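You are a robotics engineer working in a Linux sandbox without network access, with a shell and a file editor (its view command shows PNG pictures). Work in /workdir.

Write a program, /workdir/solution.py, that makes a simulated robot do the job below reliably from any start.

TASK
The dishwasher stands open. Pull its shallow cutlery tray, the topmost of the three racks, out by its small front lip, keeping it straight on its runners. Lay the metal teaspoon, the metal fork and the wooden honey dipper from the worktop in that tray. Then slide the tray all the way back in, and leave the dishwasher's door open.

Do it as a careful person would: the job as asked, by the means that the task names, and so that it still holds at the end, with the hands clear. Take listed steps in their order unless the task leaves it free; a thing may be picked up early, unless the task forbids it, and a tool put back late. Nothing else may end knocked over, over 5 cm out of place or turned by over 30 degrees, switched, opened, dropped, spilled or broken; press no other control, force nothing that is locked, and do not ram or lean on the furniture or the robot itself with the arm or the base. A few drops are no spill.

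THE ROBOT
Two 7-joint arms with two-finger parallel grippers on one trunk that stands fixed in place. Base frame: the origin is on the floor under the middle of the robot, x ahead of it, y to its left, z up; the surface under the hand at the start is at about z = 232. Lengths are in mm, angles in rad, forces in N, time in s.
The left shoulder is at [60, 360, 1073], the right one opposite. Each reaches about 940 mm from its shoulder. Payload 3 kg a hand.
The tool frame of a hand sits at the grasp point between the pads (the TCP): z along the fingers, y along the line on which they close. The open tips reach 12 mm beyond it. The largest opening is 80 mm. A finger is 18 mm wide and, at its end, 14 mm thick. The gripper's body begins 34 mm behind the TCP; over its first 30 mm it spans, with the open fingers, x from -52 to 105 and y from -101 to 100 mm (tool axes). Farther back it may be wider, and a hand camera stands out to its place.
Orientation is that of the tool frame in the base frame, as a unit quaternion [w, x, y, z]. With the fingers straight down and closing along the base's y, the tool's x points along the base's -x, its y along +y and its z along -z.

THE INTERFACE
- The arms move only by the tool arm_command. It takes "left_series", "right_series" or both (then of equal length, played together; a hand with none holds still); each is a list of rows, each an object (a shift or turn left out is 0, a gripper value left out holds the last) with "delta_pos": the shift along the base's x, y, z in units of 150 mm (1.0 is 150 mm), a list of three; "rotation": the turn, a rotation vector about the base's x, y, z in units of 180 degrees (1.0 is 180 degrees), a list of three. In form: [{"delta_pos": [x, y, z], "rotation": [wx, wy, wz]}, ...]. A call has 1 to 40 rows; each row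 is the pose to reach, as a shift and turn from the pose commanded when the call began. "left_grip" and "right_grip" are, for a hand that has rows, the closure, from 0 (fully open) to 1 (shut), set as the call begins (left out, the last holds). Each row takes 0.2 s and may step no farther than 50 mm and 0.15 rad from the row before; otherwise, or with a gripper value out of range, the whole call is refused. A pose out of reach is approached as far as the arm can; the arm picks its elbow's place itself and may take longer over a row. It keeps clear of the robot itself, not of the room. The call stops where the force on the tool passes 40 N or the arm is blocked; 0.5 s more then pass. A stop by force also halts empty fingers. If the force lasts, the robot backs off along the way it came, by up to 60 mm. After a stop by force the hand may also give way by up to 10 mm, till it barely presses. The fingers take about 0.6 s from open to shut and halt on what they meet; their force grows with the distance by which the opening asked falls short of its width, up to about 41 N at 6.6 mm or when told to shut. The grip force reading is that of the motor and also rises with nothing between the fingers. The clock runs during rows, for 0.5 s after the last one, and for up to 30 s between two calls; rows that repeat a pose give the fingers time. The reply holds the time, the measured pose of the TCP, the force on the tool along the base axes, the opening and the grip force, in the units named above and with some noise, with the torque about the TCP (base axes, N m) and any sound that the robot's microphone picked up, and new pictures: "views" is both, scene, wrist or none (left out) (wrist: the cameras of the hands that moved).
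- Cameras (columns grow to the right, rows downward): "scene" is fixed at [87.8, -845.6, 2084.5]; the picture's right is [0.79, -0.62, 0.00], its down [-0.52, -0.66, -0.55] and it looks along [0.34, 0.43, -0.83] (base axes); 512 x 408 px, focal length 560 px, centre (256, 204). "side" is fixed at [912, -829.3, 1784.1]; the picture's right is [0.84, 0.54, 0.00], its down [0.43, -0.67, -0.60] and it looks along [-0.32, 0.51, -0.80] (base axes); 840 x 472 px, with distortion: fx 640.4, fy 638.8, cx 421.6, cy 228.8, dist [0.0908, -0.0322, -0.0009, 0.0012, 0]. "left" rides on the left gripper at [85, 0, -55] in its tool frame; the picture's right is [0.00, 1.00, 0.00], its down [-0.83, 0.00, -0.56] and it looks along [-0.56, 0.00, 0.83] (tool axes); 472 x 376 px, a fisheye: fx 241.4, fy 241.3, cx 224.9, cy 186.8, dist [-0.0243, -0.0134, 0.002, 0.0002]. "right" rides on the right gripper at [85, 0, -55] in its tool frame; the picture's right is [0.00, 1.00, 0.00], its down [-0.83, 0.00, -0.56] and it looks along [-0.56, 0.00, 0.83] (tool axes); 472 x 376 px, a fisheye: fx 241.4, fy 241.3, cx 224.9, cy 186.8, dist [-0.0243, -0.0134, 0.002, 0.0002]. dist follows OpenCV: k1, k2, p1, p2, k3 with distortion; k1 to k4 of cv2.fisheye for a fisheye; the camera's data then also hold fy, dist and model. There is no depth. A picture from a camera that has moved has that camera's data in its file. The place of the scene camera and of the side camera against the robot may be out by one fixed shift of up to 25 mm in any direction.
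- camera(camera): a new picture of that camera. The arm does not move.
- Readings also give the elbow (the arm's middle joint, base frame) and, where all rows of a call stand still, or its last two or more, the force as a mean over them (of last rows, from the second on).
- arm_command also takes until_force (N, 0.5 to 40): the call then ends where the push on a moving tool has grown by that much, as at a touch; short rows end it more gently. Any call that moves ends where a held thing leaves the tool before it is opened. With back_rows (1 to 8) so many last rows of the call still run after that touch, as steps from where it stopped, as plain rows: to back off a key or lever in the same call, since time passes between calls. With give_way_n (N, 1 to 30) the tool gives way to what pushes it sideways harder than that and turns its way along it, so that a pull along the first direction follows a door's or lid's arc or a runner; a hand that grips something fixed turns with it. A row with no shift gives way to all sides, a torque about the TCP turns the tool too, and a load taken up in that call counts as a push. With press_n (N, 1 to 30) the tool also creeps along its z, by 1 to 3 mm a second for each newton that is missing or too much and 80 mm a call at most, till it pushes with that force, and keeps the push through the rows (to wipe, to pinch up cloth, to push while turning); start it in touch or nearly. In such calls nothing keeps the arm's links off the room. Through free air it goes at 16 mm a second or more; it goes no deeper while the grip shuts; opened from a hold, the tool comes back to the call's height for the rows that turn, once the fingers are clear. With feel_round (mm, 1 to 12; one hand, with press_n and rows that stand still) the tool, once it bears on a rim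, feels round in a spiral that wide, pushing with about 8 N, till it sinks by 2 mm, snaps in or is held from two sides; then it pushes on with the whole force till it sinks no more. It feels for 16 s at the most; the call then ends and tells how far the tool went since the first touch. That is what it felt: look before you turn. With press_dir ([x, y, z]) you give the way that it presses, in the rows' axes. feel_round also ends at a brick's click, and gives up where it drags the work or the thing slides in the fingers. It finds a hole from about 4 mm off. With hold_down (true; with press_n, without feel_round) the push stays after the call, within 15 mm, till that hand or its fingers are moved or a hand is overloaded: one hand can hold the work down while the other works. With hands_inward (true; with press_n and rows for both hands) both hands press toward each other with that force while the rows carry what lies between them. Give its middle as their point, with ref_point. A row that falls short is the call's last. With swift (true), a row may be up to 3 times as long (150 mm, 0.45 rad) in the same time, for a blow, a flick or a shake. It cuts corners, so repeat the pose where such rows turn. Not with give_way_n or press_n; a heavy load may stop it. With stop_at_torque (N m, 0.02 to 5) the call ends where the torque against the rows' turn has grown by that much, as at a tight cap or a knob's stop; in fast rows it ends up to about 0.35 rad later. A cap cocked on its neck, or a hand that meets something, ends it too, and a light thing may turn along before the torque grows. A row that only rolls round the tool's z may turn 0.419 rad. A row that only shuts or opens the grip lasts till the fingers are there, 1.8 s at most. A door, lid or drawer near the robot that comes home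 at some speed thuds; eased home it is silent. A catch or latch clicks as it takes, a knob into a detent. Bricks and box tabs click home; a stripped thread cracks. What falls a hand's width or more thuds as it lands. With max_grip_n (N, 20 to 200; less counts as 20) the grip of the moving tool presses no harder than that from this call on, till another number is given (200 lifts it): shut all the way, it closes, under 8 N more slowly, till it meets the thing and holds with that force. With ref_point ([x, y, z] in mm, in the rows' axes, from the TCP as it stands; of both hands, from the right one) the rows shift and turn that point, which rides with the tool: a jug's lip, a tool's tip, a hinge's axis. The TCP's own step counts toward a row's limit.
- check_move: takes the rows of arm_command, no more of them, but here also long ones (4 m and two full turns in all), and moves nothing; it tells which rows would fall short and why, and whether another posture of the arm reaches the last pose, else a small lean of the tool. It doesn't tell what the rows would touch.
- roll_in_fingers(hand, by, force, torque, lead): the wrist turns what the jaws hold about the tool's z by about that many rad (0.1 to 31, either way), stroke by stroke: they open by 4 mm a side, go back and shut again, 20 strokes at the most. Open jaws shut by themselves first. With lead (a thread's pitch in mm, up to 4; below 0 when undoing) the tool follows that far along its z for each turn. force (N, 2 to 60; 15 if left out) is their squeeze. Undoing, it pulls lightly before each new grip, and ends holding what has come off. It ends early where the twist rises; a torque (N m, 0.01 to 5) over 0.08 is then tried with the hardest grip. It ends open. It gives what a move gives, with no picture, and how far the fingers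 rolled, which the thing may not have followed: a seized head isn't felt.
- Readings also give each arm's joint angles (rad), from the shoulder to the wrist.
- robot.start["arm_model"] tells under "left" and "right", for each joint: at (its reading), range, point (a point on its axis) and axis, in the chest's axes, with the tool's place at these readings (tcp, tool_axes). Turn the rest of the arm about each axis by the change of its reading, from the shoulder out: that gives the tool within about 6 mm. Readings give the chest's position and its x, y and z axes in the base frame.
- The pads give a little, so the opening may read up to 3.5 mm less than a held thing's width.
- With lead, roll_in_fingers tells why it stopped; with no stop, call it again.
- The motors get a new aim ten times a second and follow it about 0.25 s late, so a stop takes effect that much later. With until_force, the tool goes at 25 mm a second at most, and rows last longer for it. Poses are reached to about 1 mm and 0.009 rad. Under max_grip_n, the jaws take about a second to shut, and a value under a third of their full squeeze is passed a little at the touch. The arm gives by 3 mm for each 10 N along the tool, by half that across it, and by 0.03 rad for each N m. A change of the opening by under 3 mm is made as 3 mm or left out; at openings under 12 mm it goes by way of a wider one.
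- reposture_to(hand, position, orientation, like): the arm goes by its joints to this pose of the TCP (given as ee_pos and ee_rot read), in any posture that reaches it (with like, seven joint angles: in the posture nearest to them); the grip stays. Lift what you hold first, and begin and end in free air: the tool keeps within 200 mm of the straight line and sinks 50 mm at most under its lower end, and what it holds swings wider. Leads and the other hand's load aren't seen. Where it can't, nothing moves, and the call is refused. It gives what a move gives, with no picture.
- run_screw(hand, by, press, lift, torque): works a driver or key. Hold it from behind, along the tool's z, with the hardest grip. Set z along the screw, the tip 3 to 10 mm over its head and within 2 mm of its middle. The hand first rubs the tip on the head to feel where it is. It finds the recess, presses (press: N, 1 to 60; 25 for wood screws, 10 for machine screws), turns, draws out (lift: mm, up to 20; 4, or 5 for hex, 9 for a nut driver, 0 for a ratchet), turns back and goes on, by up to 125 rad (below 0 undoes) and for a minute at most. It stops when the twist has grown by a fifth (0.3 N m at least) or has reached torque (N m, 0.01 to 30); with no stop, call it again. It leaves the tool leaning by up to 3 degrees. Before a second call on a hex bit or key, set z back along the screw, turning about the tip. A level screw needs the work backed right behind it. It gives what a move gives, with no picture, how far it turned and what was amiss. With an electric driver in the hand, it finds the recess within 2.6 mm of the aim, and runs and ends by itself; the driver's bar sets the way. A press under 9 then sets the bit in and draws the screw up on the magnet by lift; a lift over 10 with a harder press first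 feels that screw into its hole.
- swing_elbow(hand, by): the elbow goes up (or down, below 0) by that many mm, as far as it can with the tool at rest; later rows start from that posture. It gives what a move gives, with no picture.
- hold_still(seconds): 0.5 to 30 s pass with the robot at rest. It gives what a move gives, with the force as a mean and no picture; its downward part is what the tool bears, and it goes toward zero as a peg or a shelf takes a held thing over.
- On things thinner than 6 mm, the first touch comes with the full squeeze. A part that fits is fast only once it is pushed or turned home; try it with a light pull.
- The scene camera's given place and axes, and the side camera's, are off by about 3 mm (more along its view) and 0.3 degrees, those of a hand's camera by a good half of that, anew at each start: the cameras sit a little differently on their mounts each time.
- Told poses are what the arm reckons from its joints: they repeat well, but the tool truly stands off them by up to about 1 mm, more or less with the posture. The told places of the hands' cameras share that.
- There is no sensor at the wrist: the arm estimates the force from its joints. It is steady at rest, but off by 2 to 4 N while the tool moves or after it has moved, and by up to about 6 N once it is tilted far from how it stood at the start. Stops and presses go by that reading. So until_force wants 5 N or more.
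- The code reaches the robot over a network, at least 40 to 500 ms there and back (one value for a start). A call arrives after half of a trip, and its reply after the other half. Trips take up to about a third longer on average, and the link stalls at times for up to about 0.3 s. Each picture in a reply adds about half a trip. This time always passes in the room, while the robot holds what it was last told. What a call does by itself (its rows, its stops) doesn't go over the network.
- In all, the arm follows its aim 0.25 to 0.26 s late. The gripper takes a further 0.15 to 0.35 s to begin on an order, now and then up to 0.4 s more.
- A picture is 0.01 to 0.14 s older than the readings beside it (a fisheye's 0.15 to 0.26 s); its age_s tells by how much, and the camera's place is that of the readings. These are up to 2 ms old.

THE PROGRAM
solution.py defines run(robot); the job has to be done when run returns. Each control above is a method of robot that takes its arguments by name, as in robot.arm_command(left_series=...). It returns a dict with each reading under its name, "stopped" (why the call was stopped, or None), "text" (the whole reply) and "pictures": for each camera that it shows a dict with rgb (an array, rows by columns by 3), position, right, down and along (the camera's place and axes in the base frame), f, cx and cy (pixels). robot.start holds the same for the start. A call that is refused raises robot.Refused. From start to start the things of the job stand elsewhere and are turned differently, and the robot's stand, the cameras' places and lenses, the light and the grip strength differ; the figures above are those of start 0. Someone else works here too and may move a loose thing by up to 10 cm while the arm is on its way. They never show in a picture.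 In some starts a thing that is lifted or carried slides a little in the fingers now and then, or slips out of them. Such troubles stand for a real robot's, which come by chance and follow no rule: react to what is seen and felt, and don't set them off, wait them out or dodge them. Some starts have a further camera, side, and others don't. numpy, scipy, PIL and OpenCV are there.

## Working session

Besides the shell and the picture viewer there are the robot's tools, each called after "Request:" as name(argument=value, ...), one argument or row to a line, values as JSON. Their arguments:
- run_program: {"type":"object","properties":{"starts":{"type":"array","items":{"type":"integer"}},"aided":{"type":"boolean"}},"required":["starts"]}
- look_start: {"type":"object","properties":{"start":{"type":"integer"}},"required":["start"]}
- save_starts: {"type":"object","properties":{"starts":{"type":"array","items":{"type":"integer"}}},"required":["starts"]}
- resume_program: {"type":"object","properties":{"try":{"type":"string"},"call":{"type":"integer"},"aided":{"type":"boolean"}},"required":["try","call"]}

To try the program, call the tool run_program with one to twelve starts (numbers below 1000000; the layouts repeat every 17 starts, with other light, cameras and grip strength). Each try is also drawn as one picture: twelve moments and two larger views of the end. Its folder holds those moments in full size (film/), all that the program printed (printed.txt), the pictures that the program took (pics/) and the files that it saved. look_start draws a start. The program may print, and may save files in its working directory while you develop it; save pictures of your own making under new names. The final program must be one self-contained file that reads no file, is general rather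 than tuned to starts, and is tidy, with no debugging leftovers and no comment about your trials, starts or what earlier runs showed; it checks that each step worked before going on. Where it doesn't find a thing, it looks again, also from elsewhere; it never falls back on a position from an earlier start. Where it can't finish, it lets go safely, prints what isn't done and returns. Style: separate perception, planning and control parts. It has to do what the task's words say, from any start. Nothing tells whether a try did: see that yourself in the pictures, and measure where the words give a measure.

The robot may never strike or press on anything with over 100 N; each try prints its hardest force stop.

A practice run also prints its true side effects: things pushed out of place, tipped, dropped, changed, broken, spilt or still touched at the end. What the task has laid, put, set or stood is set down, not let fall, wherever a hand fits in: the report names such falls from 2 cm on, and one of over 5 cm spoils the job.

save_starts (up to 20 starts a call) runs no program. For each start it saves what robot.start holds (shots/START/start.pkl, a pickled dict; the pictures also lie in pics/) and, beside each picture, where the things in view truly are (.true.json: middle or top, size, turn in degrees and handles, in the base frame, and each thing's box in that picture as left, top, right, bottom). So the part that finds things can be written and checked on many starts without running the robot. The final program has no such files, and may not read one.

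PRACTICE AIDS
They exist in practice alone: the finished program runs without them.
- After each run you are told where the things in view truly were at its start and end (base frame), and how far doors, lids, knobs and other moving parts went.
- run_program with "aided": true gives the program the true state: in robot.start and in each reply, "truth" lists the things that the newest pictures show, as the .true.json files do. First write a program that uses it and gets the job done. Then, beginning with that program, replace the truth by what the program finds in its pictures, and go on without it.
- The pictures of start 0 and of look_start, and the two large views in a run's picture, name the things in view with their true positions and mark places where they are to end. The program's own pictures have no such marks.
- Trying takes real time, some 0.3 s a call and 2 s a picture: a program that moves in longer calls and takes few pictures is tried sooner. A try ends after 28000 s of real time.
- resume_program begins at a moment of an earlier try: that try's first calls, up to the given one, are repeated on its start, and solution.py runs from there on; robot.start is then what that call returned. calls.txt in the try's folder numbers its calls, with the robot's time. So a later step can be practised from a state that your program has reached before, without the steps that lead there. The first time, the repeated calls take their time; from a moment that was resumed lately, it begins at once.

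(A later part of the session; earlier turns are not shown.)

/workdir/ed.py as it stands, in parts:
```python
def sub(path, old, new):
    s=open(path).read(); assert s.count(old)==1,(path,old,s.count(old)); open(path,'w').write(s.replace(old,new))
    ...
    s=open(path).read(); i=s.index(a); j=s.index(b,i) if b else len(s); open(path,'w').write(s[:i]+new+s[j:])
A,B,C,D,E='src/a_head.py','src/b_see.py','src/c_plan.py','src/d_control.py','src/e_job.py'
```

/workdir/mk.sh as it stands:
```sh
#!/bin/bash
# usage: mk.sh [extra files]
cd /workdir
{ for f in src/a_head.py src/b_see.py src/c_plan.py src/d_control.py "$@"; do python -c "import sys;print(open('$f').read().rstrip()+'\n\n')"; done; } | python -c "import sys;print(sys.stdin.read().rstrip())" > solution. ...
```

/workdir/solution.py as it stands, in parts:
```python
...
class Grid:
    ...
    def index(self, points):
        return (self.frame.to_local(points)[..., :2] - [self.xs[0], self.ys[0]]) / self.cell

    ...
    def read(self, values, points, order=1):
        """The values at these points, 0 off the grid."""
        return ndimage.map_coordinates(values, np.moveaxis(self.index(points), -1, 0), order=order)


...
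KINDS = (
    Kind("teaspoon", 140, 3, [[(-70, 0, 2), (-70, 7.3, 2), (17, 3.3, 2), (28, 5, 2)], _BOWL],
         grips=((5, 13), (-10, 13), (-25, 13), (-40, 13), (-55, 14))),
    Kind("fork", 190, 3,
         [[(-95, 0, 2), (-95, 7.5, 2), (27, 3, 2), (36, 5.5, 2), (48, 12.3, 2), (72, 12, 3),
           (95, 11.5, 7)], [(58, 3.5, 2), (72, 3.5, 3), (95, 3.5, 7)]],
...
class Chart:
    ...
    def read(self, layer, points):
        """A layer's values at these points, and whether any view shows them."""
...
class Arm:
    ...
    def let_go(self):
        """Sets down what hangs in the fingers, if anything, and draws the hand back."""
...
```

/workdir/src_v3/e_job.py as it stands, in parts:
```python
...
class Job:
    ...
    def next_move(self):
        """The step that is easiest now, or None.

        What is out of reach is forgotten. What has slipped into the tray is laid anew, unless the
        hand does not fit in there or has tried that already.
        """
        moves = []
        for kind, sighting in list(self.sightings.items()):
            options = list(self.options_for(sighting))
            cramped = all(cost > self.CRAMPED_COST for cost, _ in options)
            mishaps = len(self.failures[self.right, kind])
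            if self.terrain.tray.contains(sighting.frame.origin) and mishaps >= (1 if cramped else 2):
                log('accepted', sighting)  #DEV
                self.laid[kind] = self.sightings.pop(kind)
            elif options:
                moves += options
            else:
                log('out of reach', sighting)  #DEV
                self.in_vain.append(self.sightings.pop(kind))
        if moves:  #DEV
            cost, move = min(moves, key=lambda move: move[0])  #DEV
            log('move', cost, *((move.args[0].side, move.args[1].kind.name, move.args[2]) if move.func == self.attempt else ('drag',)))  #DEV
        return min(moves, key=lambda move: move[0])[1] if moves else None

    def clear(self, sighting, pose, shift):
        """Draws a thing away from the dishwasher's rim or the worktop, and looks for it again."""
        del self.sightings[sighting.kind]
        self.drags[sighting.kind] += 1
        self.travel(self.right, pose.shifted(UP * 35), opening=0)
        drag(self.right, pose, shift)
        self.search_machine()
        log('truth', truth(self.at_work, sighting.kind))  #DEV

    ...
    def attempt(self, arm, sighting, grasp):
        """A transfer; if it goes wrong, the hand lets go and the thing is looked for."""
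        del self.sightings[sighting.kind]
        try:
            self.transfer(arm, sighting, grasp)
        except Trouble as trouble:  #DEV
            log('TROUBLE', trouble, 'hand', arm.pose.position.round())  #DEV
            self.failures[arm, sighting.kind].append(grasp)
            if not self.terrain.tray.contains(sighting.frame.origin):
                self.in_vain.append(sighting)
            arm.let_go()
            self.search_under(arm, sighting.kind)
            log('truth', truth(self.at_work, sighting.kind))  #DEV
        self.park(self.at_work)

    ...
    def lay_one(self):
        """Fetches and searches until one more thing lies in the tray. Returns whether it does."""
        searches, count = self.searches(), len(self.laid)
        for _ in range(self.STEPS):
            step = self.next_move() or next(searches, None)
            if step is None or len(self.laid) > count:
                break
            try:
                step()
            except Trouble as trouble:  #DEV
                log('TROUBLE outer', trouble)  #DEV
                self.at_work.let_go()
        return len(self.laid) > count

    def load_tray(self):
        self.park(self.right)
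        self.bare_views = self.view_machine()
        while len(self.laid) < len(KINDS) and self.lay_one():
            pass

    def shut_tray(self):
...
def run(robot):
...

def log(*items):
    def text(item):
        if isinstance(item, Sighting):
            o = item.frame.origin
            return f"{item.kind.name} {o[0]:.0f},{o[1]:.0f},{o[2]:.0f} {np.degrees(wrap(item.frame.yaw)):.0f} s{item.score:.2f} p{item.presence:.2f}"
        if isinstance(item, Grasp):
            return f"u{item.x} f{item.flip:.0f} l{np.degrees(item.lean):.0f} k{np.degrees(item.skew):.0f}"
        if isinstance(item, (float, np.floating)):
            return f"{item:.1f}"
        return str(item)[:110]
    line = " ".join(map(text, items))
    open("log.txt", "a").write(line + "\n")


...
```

```bash
cd /workdir && cat src/b_see.py
```

```text
# ================================================================================ perception

class View:
    """A picture with its camera. A hand's own body and fingers are masked out of it."""

    def __init__(self, picture, tool=None, opening=FULL_OPENING):
        self.position = np.array(picture["position"], float)
        self.axes = np.column_stack([picture["right"], picture["down"], picture["along"]])
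        self.focal = np.array([picture["f"], picture.get("fy", picture["f"])], np.float32)
        self.centre = np.array([picture["cx"], picture["cy"]], np.float32)
        self.dist = [float(k) for k in picture.get("dist", np.zeros(5))]
        self.fisheye = picture.get("model") == "fisheye"
        self.colour = np.log(picture["rgb"].astype(np.float32) + 16)
        self.grey = self.colour.mean(-1)
        self.usable = self._usable(tool, opening)

    def _usable(self, tool, opening):
        height, width = self.colour.shape[:2]
        mask = np.zeros((height, width), np.uint8)
        mask[2:-2, 2:-2] = 1
        if self.fisheye:
            rows, columns = np.indices(mask.shape)
            mask[np.hypot(columns - width / 2, rows - height / 2) > 0.51 * width] = 0
        if tool is not None:
            def pixels(points):
                return self.project(tool.to_base(points)).astype(np.int32)
            for side in (-1, 1):
                finger = [(x, side * (opening / 2 + y), z) for x in (-12, 12) for y, z in
                          ((-2, 14), (16, 14), (29, -18), (29, -34), (-2, -34))]
                cv2.fillConvexPoly(mask, cv2.convexHull(pixels(finger)), 0)
            body = pixels([(22, y, -33) for y in np.linspace(-110, 110, 23)])
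            body = body[np.argsort(body[:, 0])]
            cv2.fillPoly(mask, [np.vstack([body, [[width, 2 * height], [0, 2 * height]]])], 0)
        return mask

    def project(self, points):
        local = ((points - self.position) @ self.axes).astype(np.float32)
        flat, depth = local[..., :2], local[..., 2]
        radius = np.hypot(flat[..., 0], flat[..., 1]) + 1e-6
        if self.fisheye:
            angle = np.minimum(np.arctan2(radius, depth), 1.5)
            k1, k2, k3, k4 = self.dist
            t = angle ** 2
            scale = angle * (1 + t * (k1 + t * (k2 + t * (k3 + t * k4)))) / radius
        else:
            depth = np.maximum(depth, 1.0)
            t = np.minimum((radius / depth) ** 2, 1.0)
            scale = (1 + t * (self.dist[0] + t * self.dist[1])) / depth
        return self.centre + self.focal * flat * scale[..., None]

    def sample(self, points, image=None):
        """The picture's log colours at a 2-D array of points, and where they are to be had."""
        pixels = self.project(points)
        values = cv2.remap(self.colour if image is None else image, pixels, None, cv2.INTER_LINEAR,
                           borderMode=cv2.BORDER_REPLICATE)
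        return values, cv2.remap(self.usable, pixels, None, cv2.INTER_NEAREST) > 0

    def cast(self, points, level):
        """Where the lines of sight through these points meet a level plane."""
        rays = points - self.position
        return self.position + rays * ((level - self.position[2]) / rays[..., 2:])


def gradient(image, sigma):
    """The image's slope per cell as complex numbers: rows real, columns imaginary."""
    smooth = cv2.GaussianBlur(image, (0, 0), sigma)
    return (cv2.Sobel(smooth, cv2.CV_32F, 0, 1) + 1j * cv2.Sobel(smooth, cv2.CV_32F, 1, 0)) / 8


def ridges(field, floor, span):
    """Scales an edge field so that the crest of any clear edge is near 1, whatever its contrast."""
    strongest = cv2.GaussianBlur(cv2.dilate(np.abs(field), np.ones((span, span))), (0, 0), 1)
    return field / (strongest + floor)


def best_placements(field, grid, model, yaws, harmonic, count):
    """The best (score, Frame) for an outline on an edge field, found by correlation.

    The field's phase is the edge's direction times the harmonic: 1 tells light from dark, 2 not.
    """
    points, normals = model
    shape = [fft.next_fast_len(n) for n in field.shape]
    spectrum = fft.fft2(field.astype(np.complex64), shape)
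    best, best_yaw = np.full(shape, -np.inf, np.float32), np.zeros(shape, np.float32)
    for yaw in yaws:
        cells = np.rint(points @ turn(UP, yaw).T / grid.cell).astype(int)
        stencil = np.zeros(shape, np.complex64)
        np.add.at(stencil, (cells[:, 0] % shape[0], cells[:, 1] % shape[1]),
                  np.exp(1j * harmonic * (normals + yaw)) / len(points))
        score = fft.ifft2(spectrum * np.conj(fft.fft2(stencil))).real
        best_yaw[score > best] = yaw
        best = np.maximum(best, score)
    peaks = np.argwhere(best == ndimage.maximum_filter(best, 11))
    peaks = peaks[np.argsort(-best[tuple(peaks.T)])[:count]]
    return [(best[r, c], Frame(grid.point(r, c), grid.frame.yaw + best_yaw[r, c])) for r, c in peaks]


def climb(score, steps):
    """Maximises score(x) from x = 0; the steps give the scale of each parameter."""
    steps = np.array(steps)
    simplex = np.vstack([np.zeros(len(steps)), np.eye(len(steps))])
    result = optimize.minimize(lambda x: -score(x * steps), simplex[0], method="Nelder-Mead",
                               options=dict(initial_simplex=simplex, xatol=0.05, fatol=1e-3))
    return result.x * steps


# ---- the dishwasher

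def spot_dishwasher(views):
    """Rough Frames for the dishwasher from views of its top, the best borne out first."""
    grid = Grid(Frame(UP * (OPENING_HEIGHT + 10), 0.0), (0, 1500), (-1300, 700), 5.0)
    found = []
    for view in views:
        colour, seen = view.sample(grid.points())
        field = ridges(gradient(colour.mean(-1), 1.2), 0.03, 7) * seen
        found.append(best_placements(field, grid, LID, np.radians(np.arange(-90, 135, 1.5)), 1, 4))

    def votes(frame):
        return sum(max((score for score, other in placements if abs(other.yaw - frame.yaw) < 0.1
                        and np.linalg.norm(other.origin - frame.origin) < 60), default=0)
                   for placements in found)
    frames = [frame for placements in found for score, frame in placements if score > 0.25]
    return [frame.moved(z=-10) for frame in sorted(frames, key=votes, reverse=True)]


def cross_section(view, start, end, across, span):
    """Offsets across a line, and how the brightness rises there, averaged along the line."""
    offsets = np.arange(-span, span + 0.1, 0.25)
    points = np.linspace(start, end, 120)[:, None] + offsets[:, None] * across
    values, seen = view.sample(points, view.grey)
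    values = values[seen.all(1)]
    if len(values) < 20:
        return offsets, np.zeros(len(offsets))
    return offsets, ndimage.gaussian_filter1d(values.mean(0), 4, order=1) * 4


def align_dishwasher(view, machine):
    """Refines the Frame's turn and its place on the floor on a view from above the front."""
    def front(frame, x, span):
        return cross_section(view, frame.at(x, -250), frame.at(x, 250), frame.axes[:, 0], span)

    turned = [machine.moved(yaw=yaw) for yaw in np.radians(np.arange(-3, 3, 0.1))]
    machine = max(turned, key=lambda frame: np.sum(front(frame, 20, 35)[1] ** 2))
    offsets, rise = front(machine, 0, 15)
    machine = machine.moved(x=offsets[np.argmax(rise)])
    (offsets, left), (_, right) = (
        cross_section(view, machine.at(45, y, 12), machine.at(235, y, 12), machine.axes[:, 1], 25)
        for y in (RAIL, -RAIL))
    return machine.moved(y=offsets[np.argmax(ndimage.gaussian_filter1d(left - right, 8))])


def sight_opening(view, machine, way):
    """Shifts the Frame one way, onto the edge of the light rim over the dark seal, or None."""
    offsets, rise = cross_section(view, machine.at(0, -100), machine.at(0, 140), way, 25)
    if rise.max() < 0.08:
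        return None
    return Frame(machine.origin + way * offsets[np.argmax(rise)], machine.yaw)


# ---- the worktop

def texture(view, points):
    """Fine detail of equal strength everywhere, and where the view has it."""
    grey, seen = view.sample(points, view.grey)
    detail = grey - cv2.GaussianBlur(grey, (0, 0), 3)
    return detail / np.sqrt(cv2.GaussianBlur(detail ** 2, (0, 0), 3) + 0.015 ** 2), seen


def stereo_points(view, others, grid, heights):
    """Points in the base frame on which the view and all the others agree, by a plane sweep."""
    points = grid.points()
    pattern, seen = texture(view, points)
    scores = []
    for height in heights:
        lifted = view.cast(points, height)
        matches = [cv2.GaussianBlur(pattern * detail * shown, (0, 0), 3)
                   for detail, shown in (texture(other, lifted) for other in others)]
        scores.append(np.min(matches, 0))
    scores = np.array(scores)
    best = scores.argmax(0)
    rival = np.where(np.abs(heights[:, None, None] - heights[best]) > 12, scores, 0).max(0)
    sure = seen & (scores.max(0) > np.maximum(0.4, rival + 0.2))
    steady = ndimage.maximum_filter(best, 5) - ndimage.minimum_filter(best, 5) <= 2
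    patches, _ = ndimage.label(sure & steady)
    sure = (patches > 0) & (np.bincount(patches.ravel())[patches] >= 25)
    return view.cast(points[sure], heights[best[sure], None])


def worktop_clouds(views, machine):
    """Stereo points from each three views in a row."""
    clouds = []
    for before, view, after in zip(views, views[1:], views[2:]):
        x, y, _ = machine.to_local(view.position)
        grid = Grid(machine.at_height(WORKTOP_HEIGHT), (x - 40, x + 600), (y - 400, y + 400), 2.0)
        heights = WORKTOP_HEIGHT + np.arange(-36, 150, 3.0)
        clouds.append(stereo_points(view, (before, after), grid, heights))
    return clouds


def worktop_level(clouds):
    """The height of the worktop, where most points lie, or None."""
    heights = np.concatenate([np.zeros((0, 3)), *clouds])[:, 2]
    if len(heights) < 1000:
        return None
    values, counts = np.unique(np.round(heights), return_counts=True)
    return heights[np.abs(heights - values[counts.argmax()]) < 4].mean() - 1


def worktop_edge(views, top):
    """How far behind the dishwasher's front the worktop begins; top is its Frame at that level."""
    grid = Grid(top, (180, 320), (0, 800), 1.0)
    edges, _ = Chart(views, grid).read("edges", grid.points())
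    return grid.xs[0] + grid.cell * np.argmax(edges.real.mean(1))


# ---- cutlery

LIKELY, FAIR, SURE = 0.18, 0.26, 0.30       # scores that a Sighting may need
PRESENT = 0.16              # the presence from which a known thing counts as lying in its place


@dataclass(frozen=True, eq=False)
class Sighting:
    kind: Kind
    frame: Frame
    score: float        # how like its kind it is as a whole
    presence: float     # how well both flanks are borne out, as far as they are in view
    chart: "Chart"

    def gap_to(self, points):
        """The distance of each point from the thing's axis, as seen from above."""
        spine = self.frame.to_base(self.kind.spine)
        return np.linalg.norm(points[:, None, :2] - spine[:, :2], axis=-1).min(1)

    def overlaps(self, other):
        return np.mean(self.gap_to(other.frame.to_base(other.kind.spine)) < 8) > 0.3


class Overhead:
    """A view redrawn as if from straight above an area of a level surface, with a margin.

    Given an earlier view from the same place, it holds only what has changed since.
    """
    MARGIN = 100

    def __init__(self, view, area, earlier=None):
        self.view, self.grid = view, area.widened(self.MARGIN)
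        points = self.grid.points()
        colour, seen = view.sample(points)
        if earlier:
            colour = colour - earlier.sample(points)[0]
        blur, faint, busy = (1.9, 0.025, 0.06) if earlier else (1.0, 0.02, 0.04)
        seen = cv2.erode(seen.astype(np.float32), np.ones((5, 5)))
        rays = view.position - points
        self.weight = seen * rays[..., 2] ** 2 / (rays ** 2).sum(-1) ** 2 * 300 ** 2
        tensor = (gradient(colour, blur) ** 2).mean(-1)
        inner = (slice(self.MARGIN, -self.MARGIN),) * 2
        grain = np.median(np.append(np.abs(tensor[inner])[seen[inner] > 0], 0))
        self.edges = ridges(tensor, faint ** 2, 7)
        self.clutter = np.tanh(np.abs(tensor) / max(busy ** 2, 10 * grain))
        smooth = cv2.GaussianBlur(colour, (0, 0), 1.5)
        self.warmth, self.lightness = smooth[..., 0] - smooth[..., 2], smooth.mean(-1)


class Chart:
    """What several views show of one level surface, the nearer and steeper counting for more."""

    def __init__(self, views, grid, earlier=()):
        self.grid, self.level, self.of_changes = grid, grid.frame.origin[2], bool(earlier)
        self.overheads = [Overhead(view, grid, before) for view, before in zip_longest(views, earlier)]

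    def read(self, layer, points):
        """A layer's values at these points, and whether any view shows them."""
        total = weights = 0
        for overhead in self.overheads:
            cast = overhead.view.cast(points, self.level)
            weight = overhead.grid.read(overhead.weight, cast)
            total = total + weight * overhead.grid.read(getattr(overhead, layer), cast)
            weights = weights + weight
        return total / (weights + 1e-6), weights > 0.02

    def support(self, kind, frame):
        """How well edges bear out each quarter of the outline, and what share of it is in view."""
        points, normals = kind.outline
        edges, seen = self.read("edges", frame.to_base(points))
        along = (edges * np.exp(-2j * (normals + frame.yaw - self.grid.frame.yaw))).real * seen
        shown = np.bincount(kind.quarters, seen)
        return (np.bincount(kind.quarters, along) / np.maximum(shown, 1),
                shown / np.bincount(kind.quarters))

    def woodiness(self, kind, frame):
        """From 0 to 1: whether the thing is more orange than what lies beside it, and not dark."""
        lines = frame.to_base([kind.spine + [0, y, 0] for y in (0, -22, 22)])
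        (warmth, seen), (lightness, _) = self.read("warmth", lines), self.read("lightness", lines)
        if not seen.all(0).any():
            return 0.5
        warmer = np.median((warmth[0] - warmth[1:].max(0))[seen.all(0)])
        lighter = np.median((lightness[0] - lightness[1:].mean(0))[seen.all(0)])
        return np.interp(warmer, (0.12, 0.24), (0, 1)) * np.interp(lighter, (-1.0, -0.7), (0, 1))

    def solidity(self, kind, frame):
        """From 0 to 1: whether the picture has changed all along the thing's axis."""
        spine = frame.to_base(kind.spine)
        change = np.hypot(self.read("warmth", spine)[0], self.read("lightness", spine)[0])
        return np.interp(np.tanh(change / 0.3).mean(), (0.4, 0.85), (0, 1))

    def agreement(self, kind, frame):
        support, shown = self.support(kind, frame)
        return support @ shown / max(shown.sum(), 2)

    def fit(self, kind, frame):
        """The Sighting of a kind that lies within a few mm of a guess."""
        def merit(x):
            return self.agreement(kind, frame.moved(*x)) - (x[0] / 50) ** 2 - (x[2] / 40) ** 2

        frame = frame.moved(*climb(merit, (4.0, 1.0, 2.0, 0.015)))
        support, shown = self.support(kind, frame)
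        shape = np.prod(np.maximum(support * np.minimum(1, 2 * shown), 0.02)) ** 0.25
        clutter, seen = self.read("clutter", frame.to_base(kind.halo))
        apart = 1 - (clutter * seen).sum() / max(seen.sum(), 1)
        wood = self.woodiness(kind, frame)
        material = 0.3 + (1.1 * wood if kind.wooden else 0.7 * (1 - wood))
        if self.of_changes:
            material *= 1.8 * self.solidity(kind, frame)
        weights = shown.reshape(2, 2) * [[0.7], [0.3]]
        flanks = (support.reshape(2, 2) * weights).sum(0) / np.maximum(weights.sum(0), 0.3)
        return Sighting(kind, frame.at_height(self.level), shape * apart * material, flanks.min(), self)

    def refit(self, kind, frame):
        """Like fit, for a guess that may be a finger's width off."""
        guesses = [frame.moved(y=y, yaw=yaw) for y in np.arange(-9, 10, 1.5)
                   for yaw in np.arange(-0.06, 0.07, 0.02)]
        return self.fit(kind, max(guesses, key=lambda guess: self.agreement(kind, guess)))

    def candidates(self, kind, count):
        """Likely Sightings of a kind whose middle lies in the charted area."""
        grid = replace(self.grid.widened(Overhead.MARGIN), cell=2.0)
        edges, _ = self.read("edges", grid.points() + UP * kind.height)
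        placements = best_placements(ndimage.gaussian_filter(edges, 0.5), grid, kind.outline,
                                     np.radians(np.arange(0, 360, 3)), 2, 4 * count)
        frames = [frame for _, frame in placements if self.grid.contains(frame.origin)]
        return [self.fit(kind, frame) for frame in frames[:count]]


def identify(charts, kinds, credit):
    """Sightings of as many of the kinds as have any credit, no two on the same thing."""
    options = [[None] + [sighting for chart in charts for sighting in chart.candidates(kind, 12)
                         if credit(sighting)] for kind in kinds]
    choices = ([sighting for sighting in choice if sighting] for choice in product(*options))
    return max((choice for choice in choices
                if not any(one.overlaps(other) for one, other in combinations(choice, 2))),
               key=lambda choice: sum(map(credit, choice)))
```

```bash
cd /workdir && cat src/c_plan.py
```

```text
# ================================================================================== planning

CRUISE = 140.0      # over the worktop, for an empty hand on its way
HOVER = 60.0        # over a thing, to look at it
STRIP = 55.0        # behind the worktop's edge, where things are carried and passed on


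def in_steps(start, targets, step, turn_step):
    """Poses along straight legs through the targets, no farther apart than the steps."""
    path = []
    for begin, end in zip([start, *targets], targets):
        shift, rotation = end.position - begin.position, begin.turn_to(end)
        count = int(max(np.linalg.norm(shift) / step, np.linalg.norm(rotation) / turn_step)) + 1
        path += [Pose(begin.position + shift * share, turn(rotation, share) @ begin.axes)
                 for share in np.arange(1, count + 1) / count]
    return path


class Reach:
    """What one arm can do with its fingers pointing roughly down."""
    HAND_LENGTH = 207.0     # from the wrist's bend to the TCP
    WRIST_OFFSET = 88.0
    STRETCH = 708.0         # from the shoulder to the wrist

    def __init__(self, start, side, pose):
        model = start["arm_model"][side]
        self.shoulder = start["chest position"] + model["point"][0] @ np.array(start["chest axes"])
        low, high = model["range"][6]
        sense = -np.sign(np.dot(model["axis"][6], model["tool_axes"][2]))
        self.twist_limit = (high - low) / 2
        self.mid_twist = pose.yaw - self.bearing(pose) - sense * (model["at"][6] - (low + high) / 2)

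    def _wrist(self, pose):
        return pose.advanced(-self.HAND_LENGTH).position - self.shoulder

    def bearing(self, pose):
        wrist = self._wrist(pose)
        return np.arctan2(wrist[1], wrist[0])

    def twist(self, pose):
        """How far the last joint stands from the middle of its range."""
        return wrap(pose.yaw - self.bearing(pose) - self.mid_twist)

    def slack(self, pose):
        """How much farther the arm could stretch."""
        wrist = self._wrist(pose)
        along = wrist @ pose.axes[:, 2]
        across = np.linalg.norm(wrist - along * pose.axes[:, 2])
        return self.STRETCH - np.hypot(across - self.WRIST_OFFSET, along)

    def outward(self, pose):
        """How far the fingers point away from the shoulder; near it, that straightens the wrist."""
        return pose.axes[:, 2] @ heading(self.bearing(pose))

    def allows(self, *poses):
        return all(self.slack(pose) > 15 and abs(self.twist(pose)) < self.twist_limit - 0.35
                   for pose in poses)

    def drawn_in(self, pose, slack):
        """The pose, brought toward the shoulder if it leaves less than this slack."""
        return pose.shifted(-heading(self.bearing(pose)) * max(0, slack - self.slack(pose)))

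    def leant_out(self, pose, slack):
        """Like drawn_in, but the fingers first tilt a little away from the shoulder."""
        tilt = np.clip((slack - self.slack(pose)) / self.HAND_LENGTH, 0, 0.25)
        axes = turn(heading(self.bearing(pose) - np.pi / 2), tilt) @ pose.axes
        return self.drawn_in(Pose(pose.position, axes), slack)

    def swing(self, start, goal):
        """Poses on a straight way to the goal that turn the way round which the wrist allows."""
        sweep = (self.twist(goal) - self.twist(start)
                 + wrap(self.bearing(goal) - self.bearing(start)))
        tilt = start.turn_to(Pose(goal.position, turn(UP, -sweep) @ goal.axes))
        count = int(abs(sweep)) + 1
        return [Pose(start.position + (goal.position - start.position) * share,
                     turn(UP, sweep * share) @ turn(tilt, share) @ start.axes)
                for share in np.arange(1, count + 1) / count]


def pointing_in(machine, place, pitch):
    """The hand at this place of the machine's frame, its fingers one above the other."""
    level = hand_down(machine.to_base(place), machine.yaw, -np.pi / 2 - pitch)
    return Pose(level.position, level.axes @ turn(UP, np.pi / 2))


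def block(xs, ys, z, spacing=8):
    """Points that fill a rectangle."""
    xs, ys = (np.linspace(*ends, int((ends[1] - ends[0]) / spacing) + 2) for ends in (xs, ys))
    return np.array(list(product(xs, ys, [z])))


HAND_BODY = np.vstack([block((-22, 22), (-101, 101), -34), block((22, 105), (-25, 25), -36),
                       block((-52, 35), (-101, 101), -62), block((-55, 55), (-55, 55), -130)])


class Terrain:
    """The surfaces that a thing may lie on, and how high they and what stands on them reach."""

    def __init__(self, machine, level, edge):
        self.machine, self.level, self.edge = machine, level, edge
        self.worktop = Grid(machine.at_height(level), (edge + 10, 750), (-200, 800), 1.0)
        self.lid = Grid(machine.moved(z=LID_TOP), (RIM_WIDTH, edge + 20), (-RAIL, RAIL), 1.0)
        self.rim = Grid(machine.moved(z=RIM_TOP), (-3, RIM_WIDTH + 2), (-RAIL, RAIL), 1.0)
        self.tray = Grid(machine.moved(z=TRAY_FLOOR), (90 - TRAY_TRAVEL, 10),
                         (-TRAY_HALF_WIDTH, TRAY_HALF_WIDTH), 1.0)
        self.grid = Grid(machine, (-600, 1100), (-600, 1100), 4.0)
        x, y, _ = np.moveaxis(machine.to_local(self.grid.points()), -1, 0)
        self.on_worktop = x > edge - 10
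        self.heights = np.select([self.on_worktop | (np.abs(y) > MACHINE_HALF_WIDTH + 80), x > -10],
                                 [level, machine.origin[2] + RIM_TOP], machine.origin[2] + TRAY_RIM)

    def add(self, clouds):
        """Takes in what at least two clouds of stereo points show standing on the worktop."""
        maps = np.zeros((len(clouds) + 2, *self.grid.shape))
        for heights, cloud in zip(maps, clouds):
            cells = np.clip(np.rint(self.grid.index(cloud)).astype(int), 0, len(heights) - 1)
            np.maximum.at(heights, tuple(cells.T), cloud[:, 2])
        confirmed = np.sort(ndimage.maximum_filter(maps, (1, 5, 5)), 0)[-2]
        self.heights = np.maximum(self.heights, confirmed * self.on_worktop)

    def bears(self, points):
        """Whether fingers can come down on these points: on the worktop, or clear of the rims."""
        x, y, _ = self.machine.to_local(points).T
        on_tab = (x < TAB_REACH) & (np.abs(y[:, None] - TABS).min(1) < TAB_HALF_WIDTH)
        return (self.worktop.contains(points.mean(0)) or self.tray.contains(points)
                or self.lid.contains(points) and not on_tab.any())

    def headroom(self, points):
        """By how much the lowest of the points clears what lies under it."""
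        return np.min(points[:, 2] - self.grid.read(self.heights, points, order=0))

    def hug(self, path, load, clearance):
        """The path at such heights that the hand and its load (tool frame) keep this clearance."""
        points = np.vstack([HAND_BODY, load])
        heights = [pose.position[2] + clearance - self.headroom(pose.to_base(points))
                   for pose in path]
        heights = np.minimum(ndimage.maximum_filter1d(heights, 3), self.level + CRUISE)
        return [pose.at_height(height) for pose, height in zip(path, heights)]


def survey_lookouts(reach, machine, shift):
    """Poses on a zigzag over the worktop left of the dishwasher, looking toward the wall."""
    over = machine.at_height(WORKTOP_HEIGHT + 220)
    poses = [hand_down(over.at(330 + 80 * (k % 2) - shift, y - shift), machine.yaw)
             for k, y in enumerate(range(620, 150, -50))]
    return [pose for pose in poses if reach.allows(pose)]


def close_lookouts(reach, terrain, place):
    """Poses on a short zigzag, looking at a place and beyond it from the shoulder's side."""
    bearing = np.arctan2(*(place - reach.shoulder)[1::-1])
    over = Frame(place, bearing).at_height(terrain.level + 190)
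    farthest = reach.drawn_in(hand_down(over.at(50, 0), bearing), 30)
    return [farthest.shifted(over.axes @ shift)
            for shift in ((-100, 66, 0), (0, 22, 0), (-100, -22, 0), (-5, -66, 0))]


def machine_lookouts(reach, machine):
    """Poses looking down on the drawn tray and on the dishwasher's lid."""
    places = ((-230, -50, 110), (-160, 90, 110), (60, 190, 150), (90, 60, 150), (60, -100, 150))
    return [reach.drawn_in(hand_down(machine.to_base(place), machine.yaw), 25) for place in places]


@dataclass(frozen=True)
class Grasp:
    """A way of pinching a thing across its axis. Jaws set askew turn it into line as they shut."""
    x: float
    width: float
    flip: float
    lean: float
    skew: float = 0.0

    @property
    def opening(self):
        span = self.width + 2 * FINGER_HALF_WIDTH * abs(np.sin(self.skew))
        return span / np.cos(self.skew) + 20

    @property
    def squared(self):
        """The hold that results."""
        return replace(self, skew=0.0)

    def pose(self, frame):
        """The hand on a thing at this Frame, the fingertips touching the surface."""
        pose = hand_down(frame.at(self.x, 0), frame.yaw + self.flip + self.skew, self.lean)
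        return pose.advanced(-FINGER_REACH).shifted(UP * FINGER_HALF_WIDTH * abs(np.sin(self.lean)))

    def footprint(self, frame):
        """Where the open fingers come down."""
        pad = block((-12, 12), (self.opening / 2, self.opening / 2 + 17), 2, spacing=3)
        return frame.moved(self.x, yaw=self.skew).to_base(np.vstack([pad, pad * [1, -1, 1]]))

    def load(self, kind):
        """The thing's underside in the tool frame."""
        frame = Frame(np.zeros(3), 0.0)
        return self.pose(frame).to_local(block((-kind.length / 2, kind.length / 2), (-20, 20), 0))


def best_grasp(reach, terrain, sighting, others, failures):
    """The (cost, Grasp) that suits this arm best; the cost is infinite if it cannot reach."""
    best, frame = (np.inf, None), sighting.frame
    leans, skews = np.radians([0, 8, -8, 15, -15, 22, 30, 38]), np.radians([0, 25, -25, 50, -50])
    for skew, lean, (rank, grip), flip in product(skews, leans, enumerate(sighting.kind.grips),
                                                  (0, np.pi)):
        grasp = Grasp(*grip, flip, lean, skew)
        cost = (rank + 7 * abs(lean) + 14 * abs(skew)
                + sum(1.5 * (failure.x == grasp.x) + 1.5 * (failure == grasp) for failure in failures))
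        pose = grasp.pose(frame)
        if cost > best[0] or not reach.allows(pose, pose.shifted(UP * HOVER)):
            continue
        footprint = grasp.footprint(frame)
        headroom = terrain.headroom(pose.to_base(HAND_BODY))
        gap = min((other.gap_to(footprint).min() for other in others), default=np.inf)
        cost += (0.2 * abs(reach.twist(pose)) + np.clip(0.6 * (15 - headroom), 0, 30)
                 + np.clip(16 - gap, 0, 20) + 20 * (not terrain.bears(footprint))
                 + 15 * sighting.chart.read("clutter", footprint)[0].mean())
        best = min(best, (cost, grasp), key=lambda option: option[0])
    return best


def best_drag(reach, terrain, sighting):
    """How shut fingertips draw a thing on the dishwasher into the open: (Pose, shift) or None."""
    machine, on_lid = terrain.machine, terrain.lid.contains(sighting.frame.origin)
    bearing = reach.bearing(hand_down(sighting.frame.origin, 0.0))
    stances = ((machine.yaw, 0), (machine.yaw, -0.25), (bearing, -0.25),
               (bearing + 2.4, 0.65), (bearing - 2.4, 0.65))
    for (yaw, lean), (x, _) in product(stances, sighting.kind.grips):
        place = machine.to_local(sighting.frame.at(x, 0))
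        if on_lid:
            place[:2] = np.clip(place[:2], (RIM_WIDTH + 12, 17 - RAIL), (np.inf, RAIL - 17))
        tips = Frame(machine.to_base(place), yaw)
        pose = Grasp(0, 0, 0, lean).pose(tips)
        if (reach.allows(pose, pose.shifted(UP * 35)) and terrain.headroom(pose.to_base(HAND_BODY)) > 5
                and (not on_lid or terrain.bears(tips.to_base(block((-11, 11), (-16, 16), 0))))):
            way = np.array([100 - place[0], np.clip(place[1], 0, 160) - place[1], 0])
            return pose, machine.axes @ way * 80 / max(80, np.linalg.norm(way))
    return None


def passing_places(reach, terrain, chart, sighting):
    """Frames on bare worktop, along its edge, where this arm can take the thing; best first."""
    half = sighting.kind.length / 2 + 15
    area, grasp = block((-half, half), (-38, 38), 2, spacing=3), Grasp(0, 0, 0, 0)
    places = []
    for y in range(100, 800, 15):
        frame = terrain.machine.at_height(terrain.level).moved(terrain.edge + STRIP, y, 0, np.pi / 2)
        points = frame.to_base(area)
        clutter, seen = chart.read("clutter", points)
        clutter = (clutter * (sighting.gap_to(points) > 20)).mean()
        if seen.all() and reach.slack(grasp.pose(frame).shifted(UP * HOVER)) > 22:
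            places.append((clutter + y * 2e-5, frame))
    return [frame for cost, frame in sorted(places, key=lambda place: place[0]) if cost < 0.05]


def tray_place(machine, laid):
    """A Frame across the drawn tray, as far as may be from what lies in it."""
    frames = [machine.moved(x, 20, TRAY_FLOOR, np.pi / 2) for x in (-135, -210, -285)]
    return max(frames, key=lambda frame: min(
        [60] + [other.gap_to(frame.to_base(other.kind.spine)).min() for other in laid]))


def carry_path(reach, terrain, start, goal, load):
    """A low way for a held thing that stays over the worktop, the dishwasher and its tray.

    Bound for the tray, it does its turning over the lid and crosses the rim side on.
    """
    machine, strip = terrain.machine, terrain.edge + STRIP
    x, y, z = machine.to_local(start.position)
    to_tray = machine.to_local(goal.position)[0] < 0

    def over(corner, pose):
        offset = (pose.axes @ load.mean(0)) * [1, 1, 0]
        return reach.leant_out(Pose(machine.at(*corner, z) - offset, pose.axes), 30)

    path = [start]
    if x > terrain.edge:
        corners = [(strip, y), (strip - 15, min(y, RAIL - 50))] if to_tray else [(strip, y)]
        path += in_steps(start, [over(corner, start) for corner in corners], 30, 0.13)
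        if to_tray:
            path += in_steps(path[-1], [over((terrain.edge - 100, 160), start)], 46, 0.13)
    if to_tray and x > 0:
        path += in_steps(path[-1], reach.swing(path[-1], over((100, 130), goal)), 46, 0.13)
    last_leg = reach.swing(path[-1], goal.at_height(start.position[2]))
    return terrain.hug(path + in_steps(path[-1], last_leg, 44 if to_tray else 30, 0.13), load, 30)


def best_turn(reach, terrain, sighting, grasp, frame):
    """The Frame or its reverse, whichever the arm takes the thing to more easily; or None."""
    start, hold = grasp.pose(sighting.frame), grasp.squared

    def effort(frame):
        goal = hold.pose(frame)
        path = carry_path(reach, terrain, start, goal, hold.load(sighting.kind))
        if not reach.allows(goal) or min(map(reach.slack, path)) < 8:
            return np.inf
        return abs(reach.twist(goal) - reach.twist(start)) + 30 * max(0, reach.outward(goal) - 0.15)

    efforts = {yaw: effort(frame.moved(yaw=yaw)) for yaw in (0, np.pi)}
    yaw = min(efforts, key=efforts.get)
    return frame.moved(yaw=yaw) if efforts[yaw] < np.inf else None


def travel_path(reach, start, goal, height):
    """A way for an empty hand: up to this height, across, and down."""
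    up, over = (reach.drawn_in(pose.at_height(max(pose.position[2], height)), slack)
                for pose, slack in ((start, 30), (goal, 30)))
    if np.linalg.norm(start.turn_to(goal)) < 0.3:
        return [up, over, goal]
    inner_up, inner_over = reach.drawn_in(up, 110), reach.drawn_in(over, 110)
    return [up, inner_up, *reach.swing(inner_up, inner_over), over, goal]
```

```bash
cd /workdir && cat ed.py && cat > e38.py <<'EOF'
from ed import *
sub(E, '''                log('accepted', sighting)  #DEV
                self.laid[kind] = self.sightings.pop(kind)
            elif options:
''', '''                return partial(self.accept, sighting)
            if options:
''')
sub(E, '''    def clear(self, sighting, pose, shift):''', '''    def accept(self, sighting):
        log('accepted', sighting)  #DEV
        self.laid[sighting.kind] = self.sightings.pop(sighting.kind)

    def clear(self, sighting, pose, shift):''')
sub(E, '''            if step is None or len(self.laid) > count:
                break
''', '''            if step is None:
                break
''')
sub(E, '''                self.at_work.let_go()
        return len(self.laid) > count
''', '''                self.at_work.let_go()
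            if len(self.laid) > count:
                return True
        return False
''')
sub(E, '''        while len(self.laid) < len(KINDS) and self.lay_one():
            pass
''', '''        for _ in KINDS:
            if not self.lay_one():
                break
''')
EOF
python e38.py && cat > fin.py <<'EOF'
"""Builds the final solution.py (no DEV lines) from src."""
import re, subprocess
subprocess.run(["./mk.sh", "src/e_job.py"], check=True)
s = open("solution.py").read()
s = s[:s.index("\n\ndef log(*items)")]
s = s.replace("except Trouble as trouble:  #DEV", "except Trouble:")
s = "\n".join(l for l in s.split("\n") if not l.endswith("#DEV"))
open("solution.py", "w").write(s.rstrip() + "\n")
EOF
python fin.py && python -c "import solution" && wc -l solution.py && awk 'length>100 {print FILENAME": "FNR": "length": "$0}' solution.py; python -m pyflakes solution.py 2>&1 | head; grep -n "DEV\|log(\|open(\|truth" solution.py
```

```text
def sub(path, old, new):
    s=open(path).read(); assert s.count(old)==1,(path,old,s.count(old)); open(path,'w').write(s.replace(old,new))
def between(path, a, b, new):
    s=open(path).read(); i=s.index(a); j=s.index(b,i) if b else len(s); open(path,'w').write(s[:i]+new+s[j:])
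A,B,C,D,E='src/a_head.py','src/b_see.py','src/c_plan.py','src/d_control.py','src/e_job.py'
1439 solution.py
solution.py: 112: 101:         return int((self.xs[1] - self.xs[0]) / self.cell), int((self.ys[1] - self.ys[0]) / self.cell)
solution.py: 172: 101:         halo = [(-end, 0), (-end, 16), (self.NECK - 8, 16), (self.NECK + 8, 23), (end, 23), (end, 0)]
solution.py: 306: 101:     return [(best[r, c], Frame(grid.point(r, c), grid.frame.yaw + best_yaw[r, c])) for r, c in peaks]
solution.py: 481: 103:         self.overheads = [Overhead(view, grid, before) for view, before in zip_longest(views, earlier)]
solution.py: 538: 104:         return Sighting(kind, frame.at_height(self.level), shape * apart * material, flanks.min(), self)
solution.py: 772: 103:                 + sum(1.5 * (failure.x == grasp.x) + 1.5 * (failure == grasp) for failure in failures))
solution.py: 798: 103:         if (reach.allows(pose, pose.shifted(UP * 35)) and terrain.headroom(pose.to_base(HAND_BODY)) > 5
solution.py: 811: 101:         frame = terrain.machine.at_height(terrain.level).moved(terrain.edge + STRIP, y, 0, np.pi / 2)
solution.py: 926: 101:             turns = [np.linalg.norm(one.turn_to(other)) for one, other in zip([origin, *path], path)]
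solution.py: 929: 102:             stopped = self._command([{"delta_pos": ((pose.position - origin.position) / 150).tolist(),
solution.py: 991: 103:         self.follow(self.pose.shifted(UP * HOVER) if downward else self.pose.advanced(-HOVER), step=20)
solution.py: 1030: 101:                 self.arm.go(pose.shifted(self.machine.axes[:, 1] * shift - self.inward * abs(shift)))
solution.py: 1289: 104:                     yield partial(self.look_about, self.tray.machine.at(x + shift, y + shift), standard)
solution.py: 1303: 103:                 yield self.DRAGGING_COST * (1 + self.drags[kind]), partial(self.clear, sighting, *plan)
solution.py: 1321: 102:             if self.terrain.tray.contains(sighting.frame.origin) and mishaps >= (1 if cramped else 2):
python3.13: No module named pyflakes
224:        self.colour = np.log(picture["rgb"].astype(np.float32) + 16)
```

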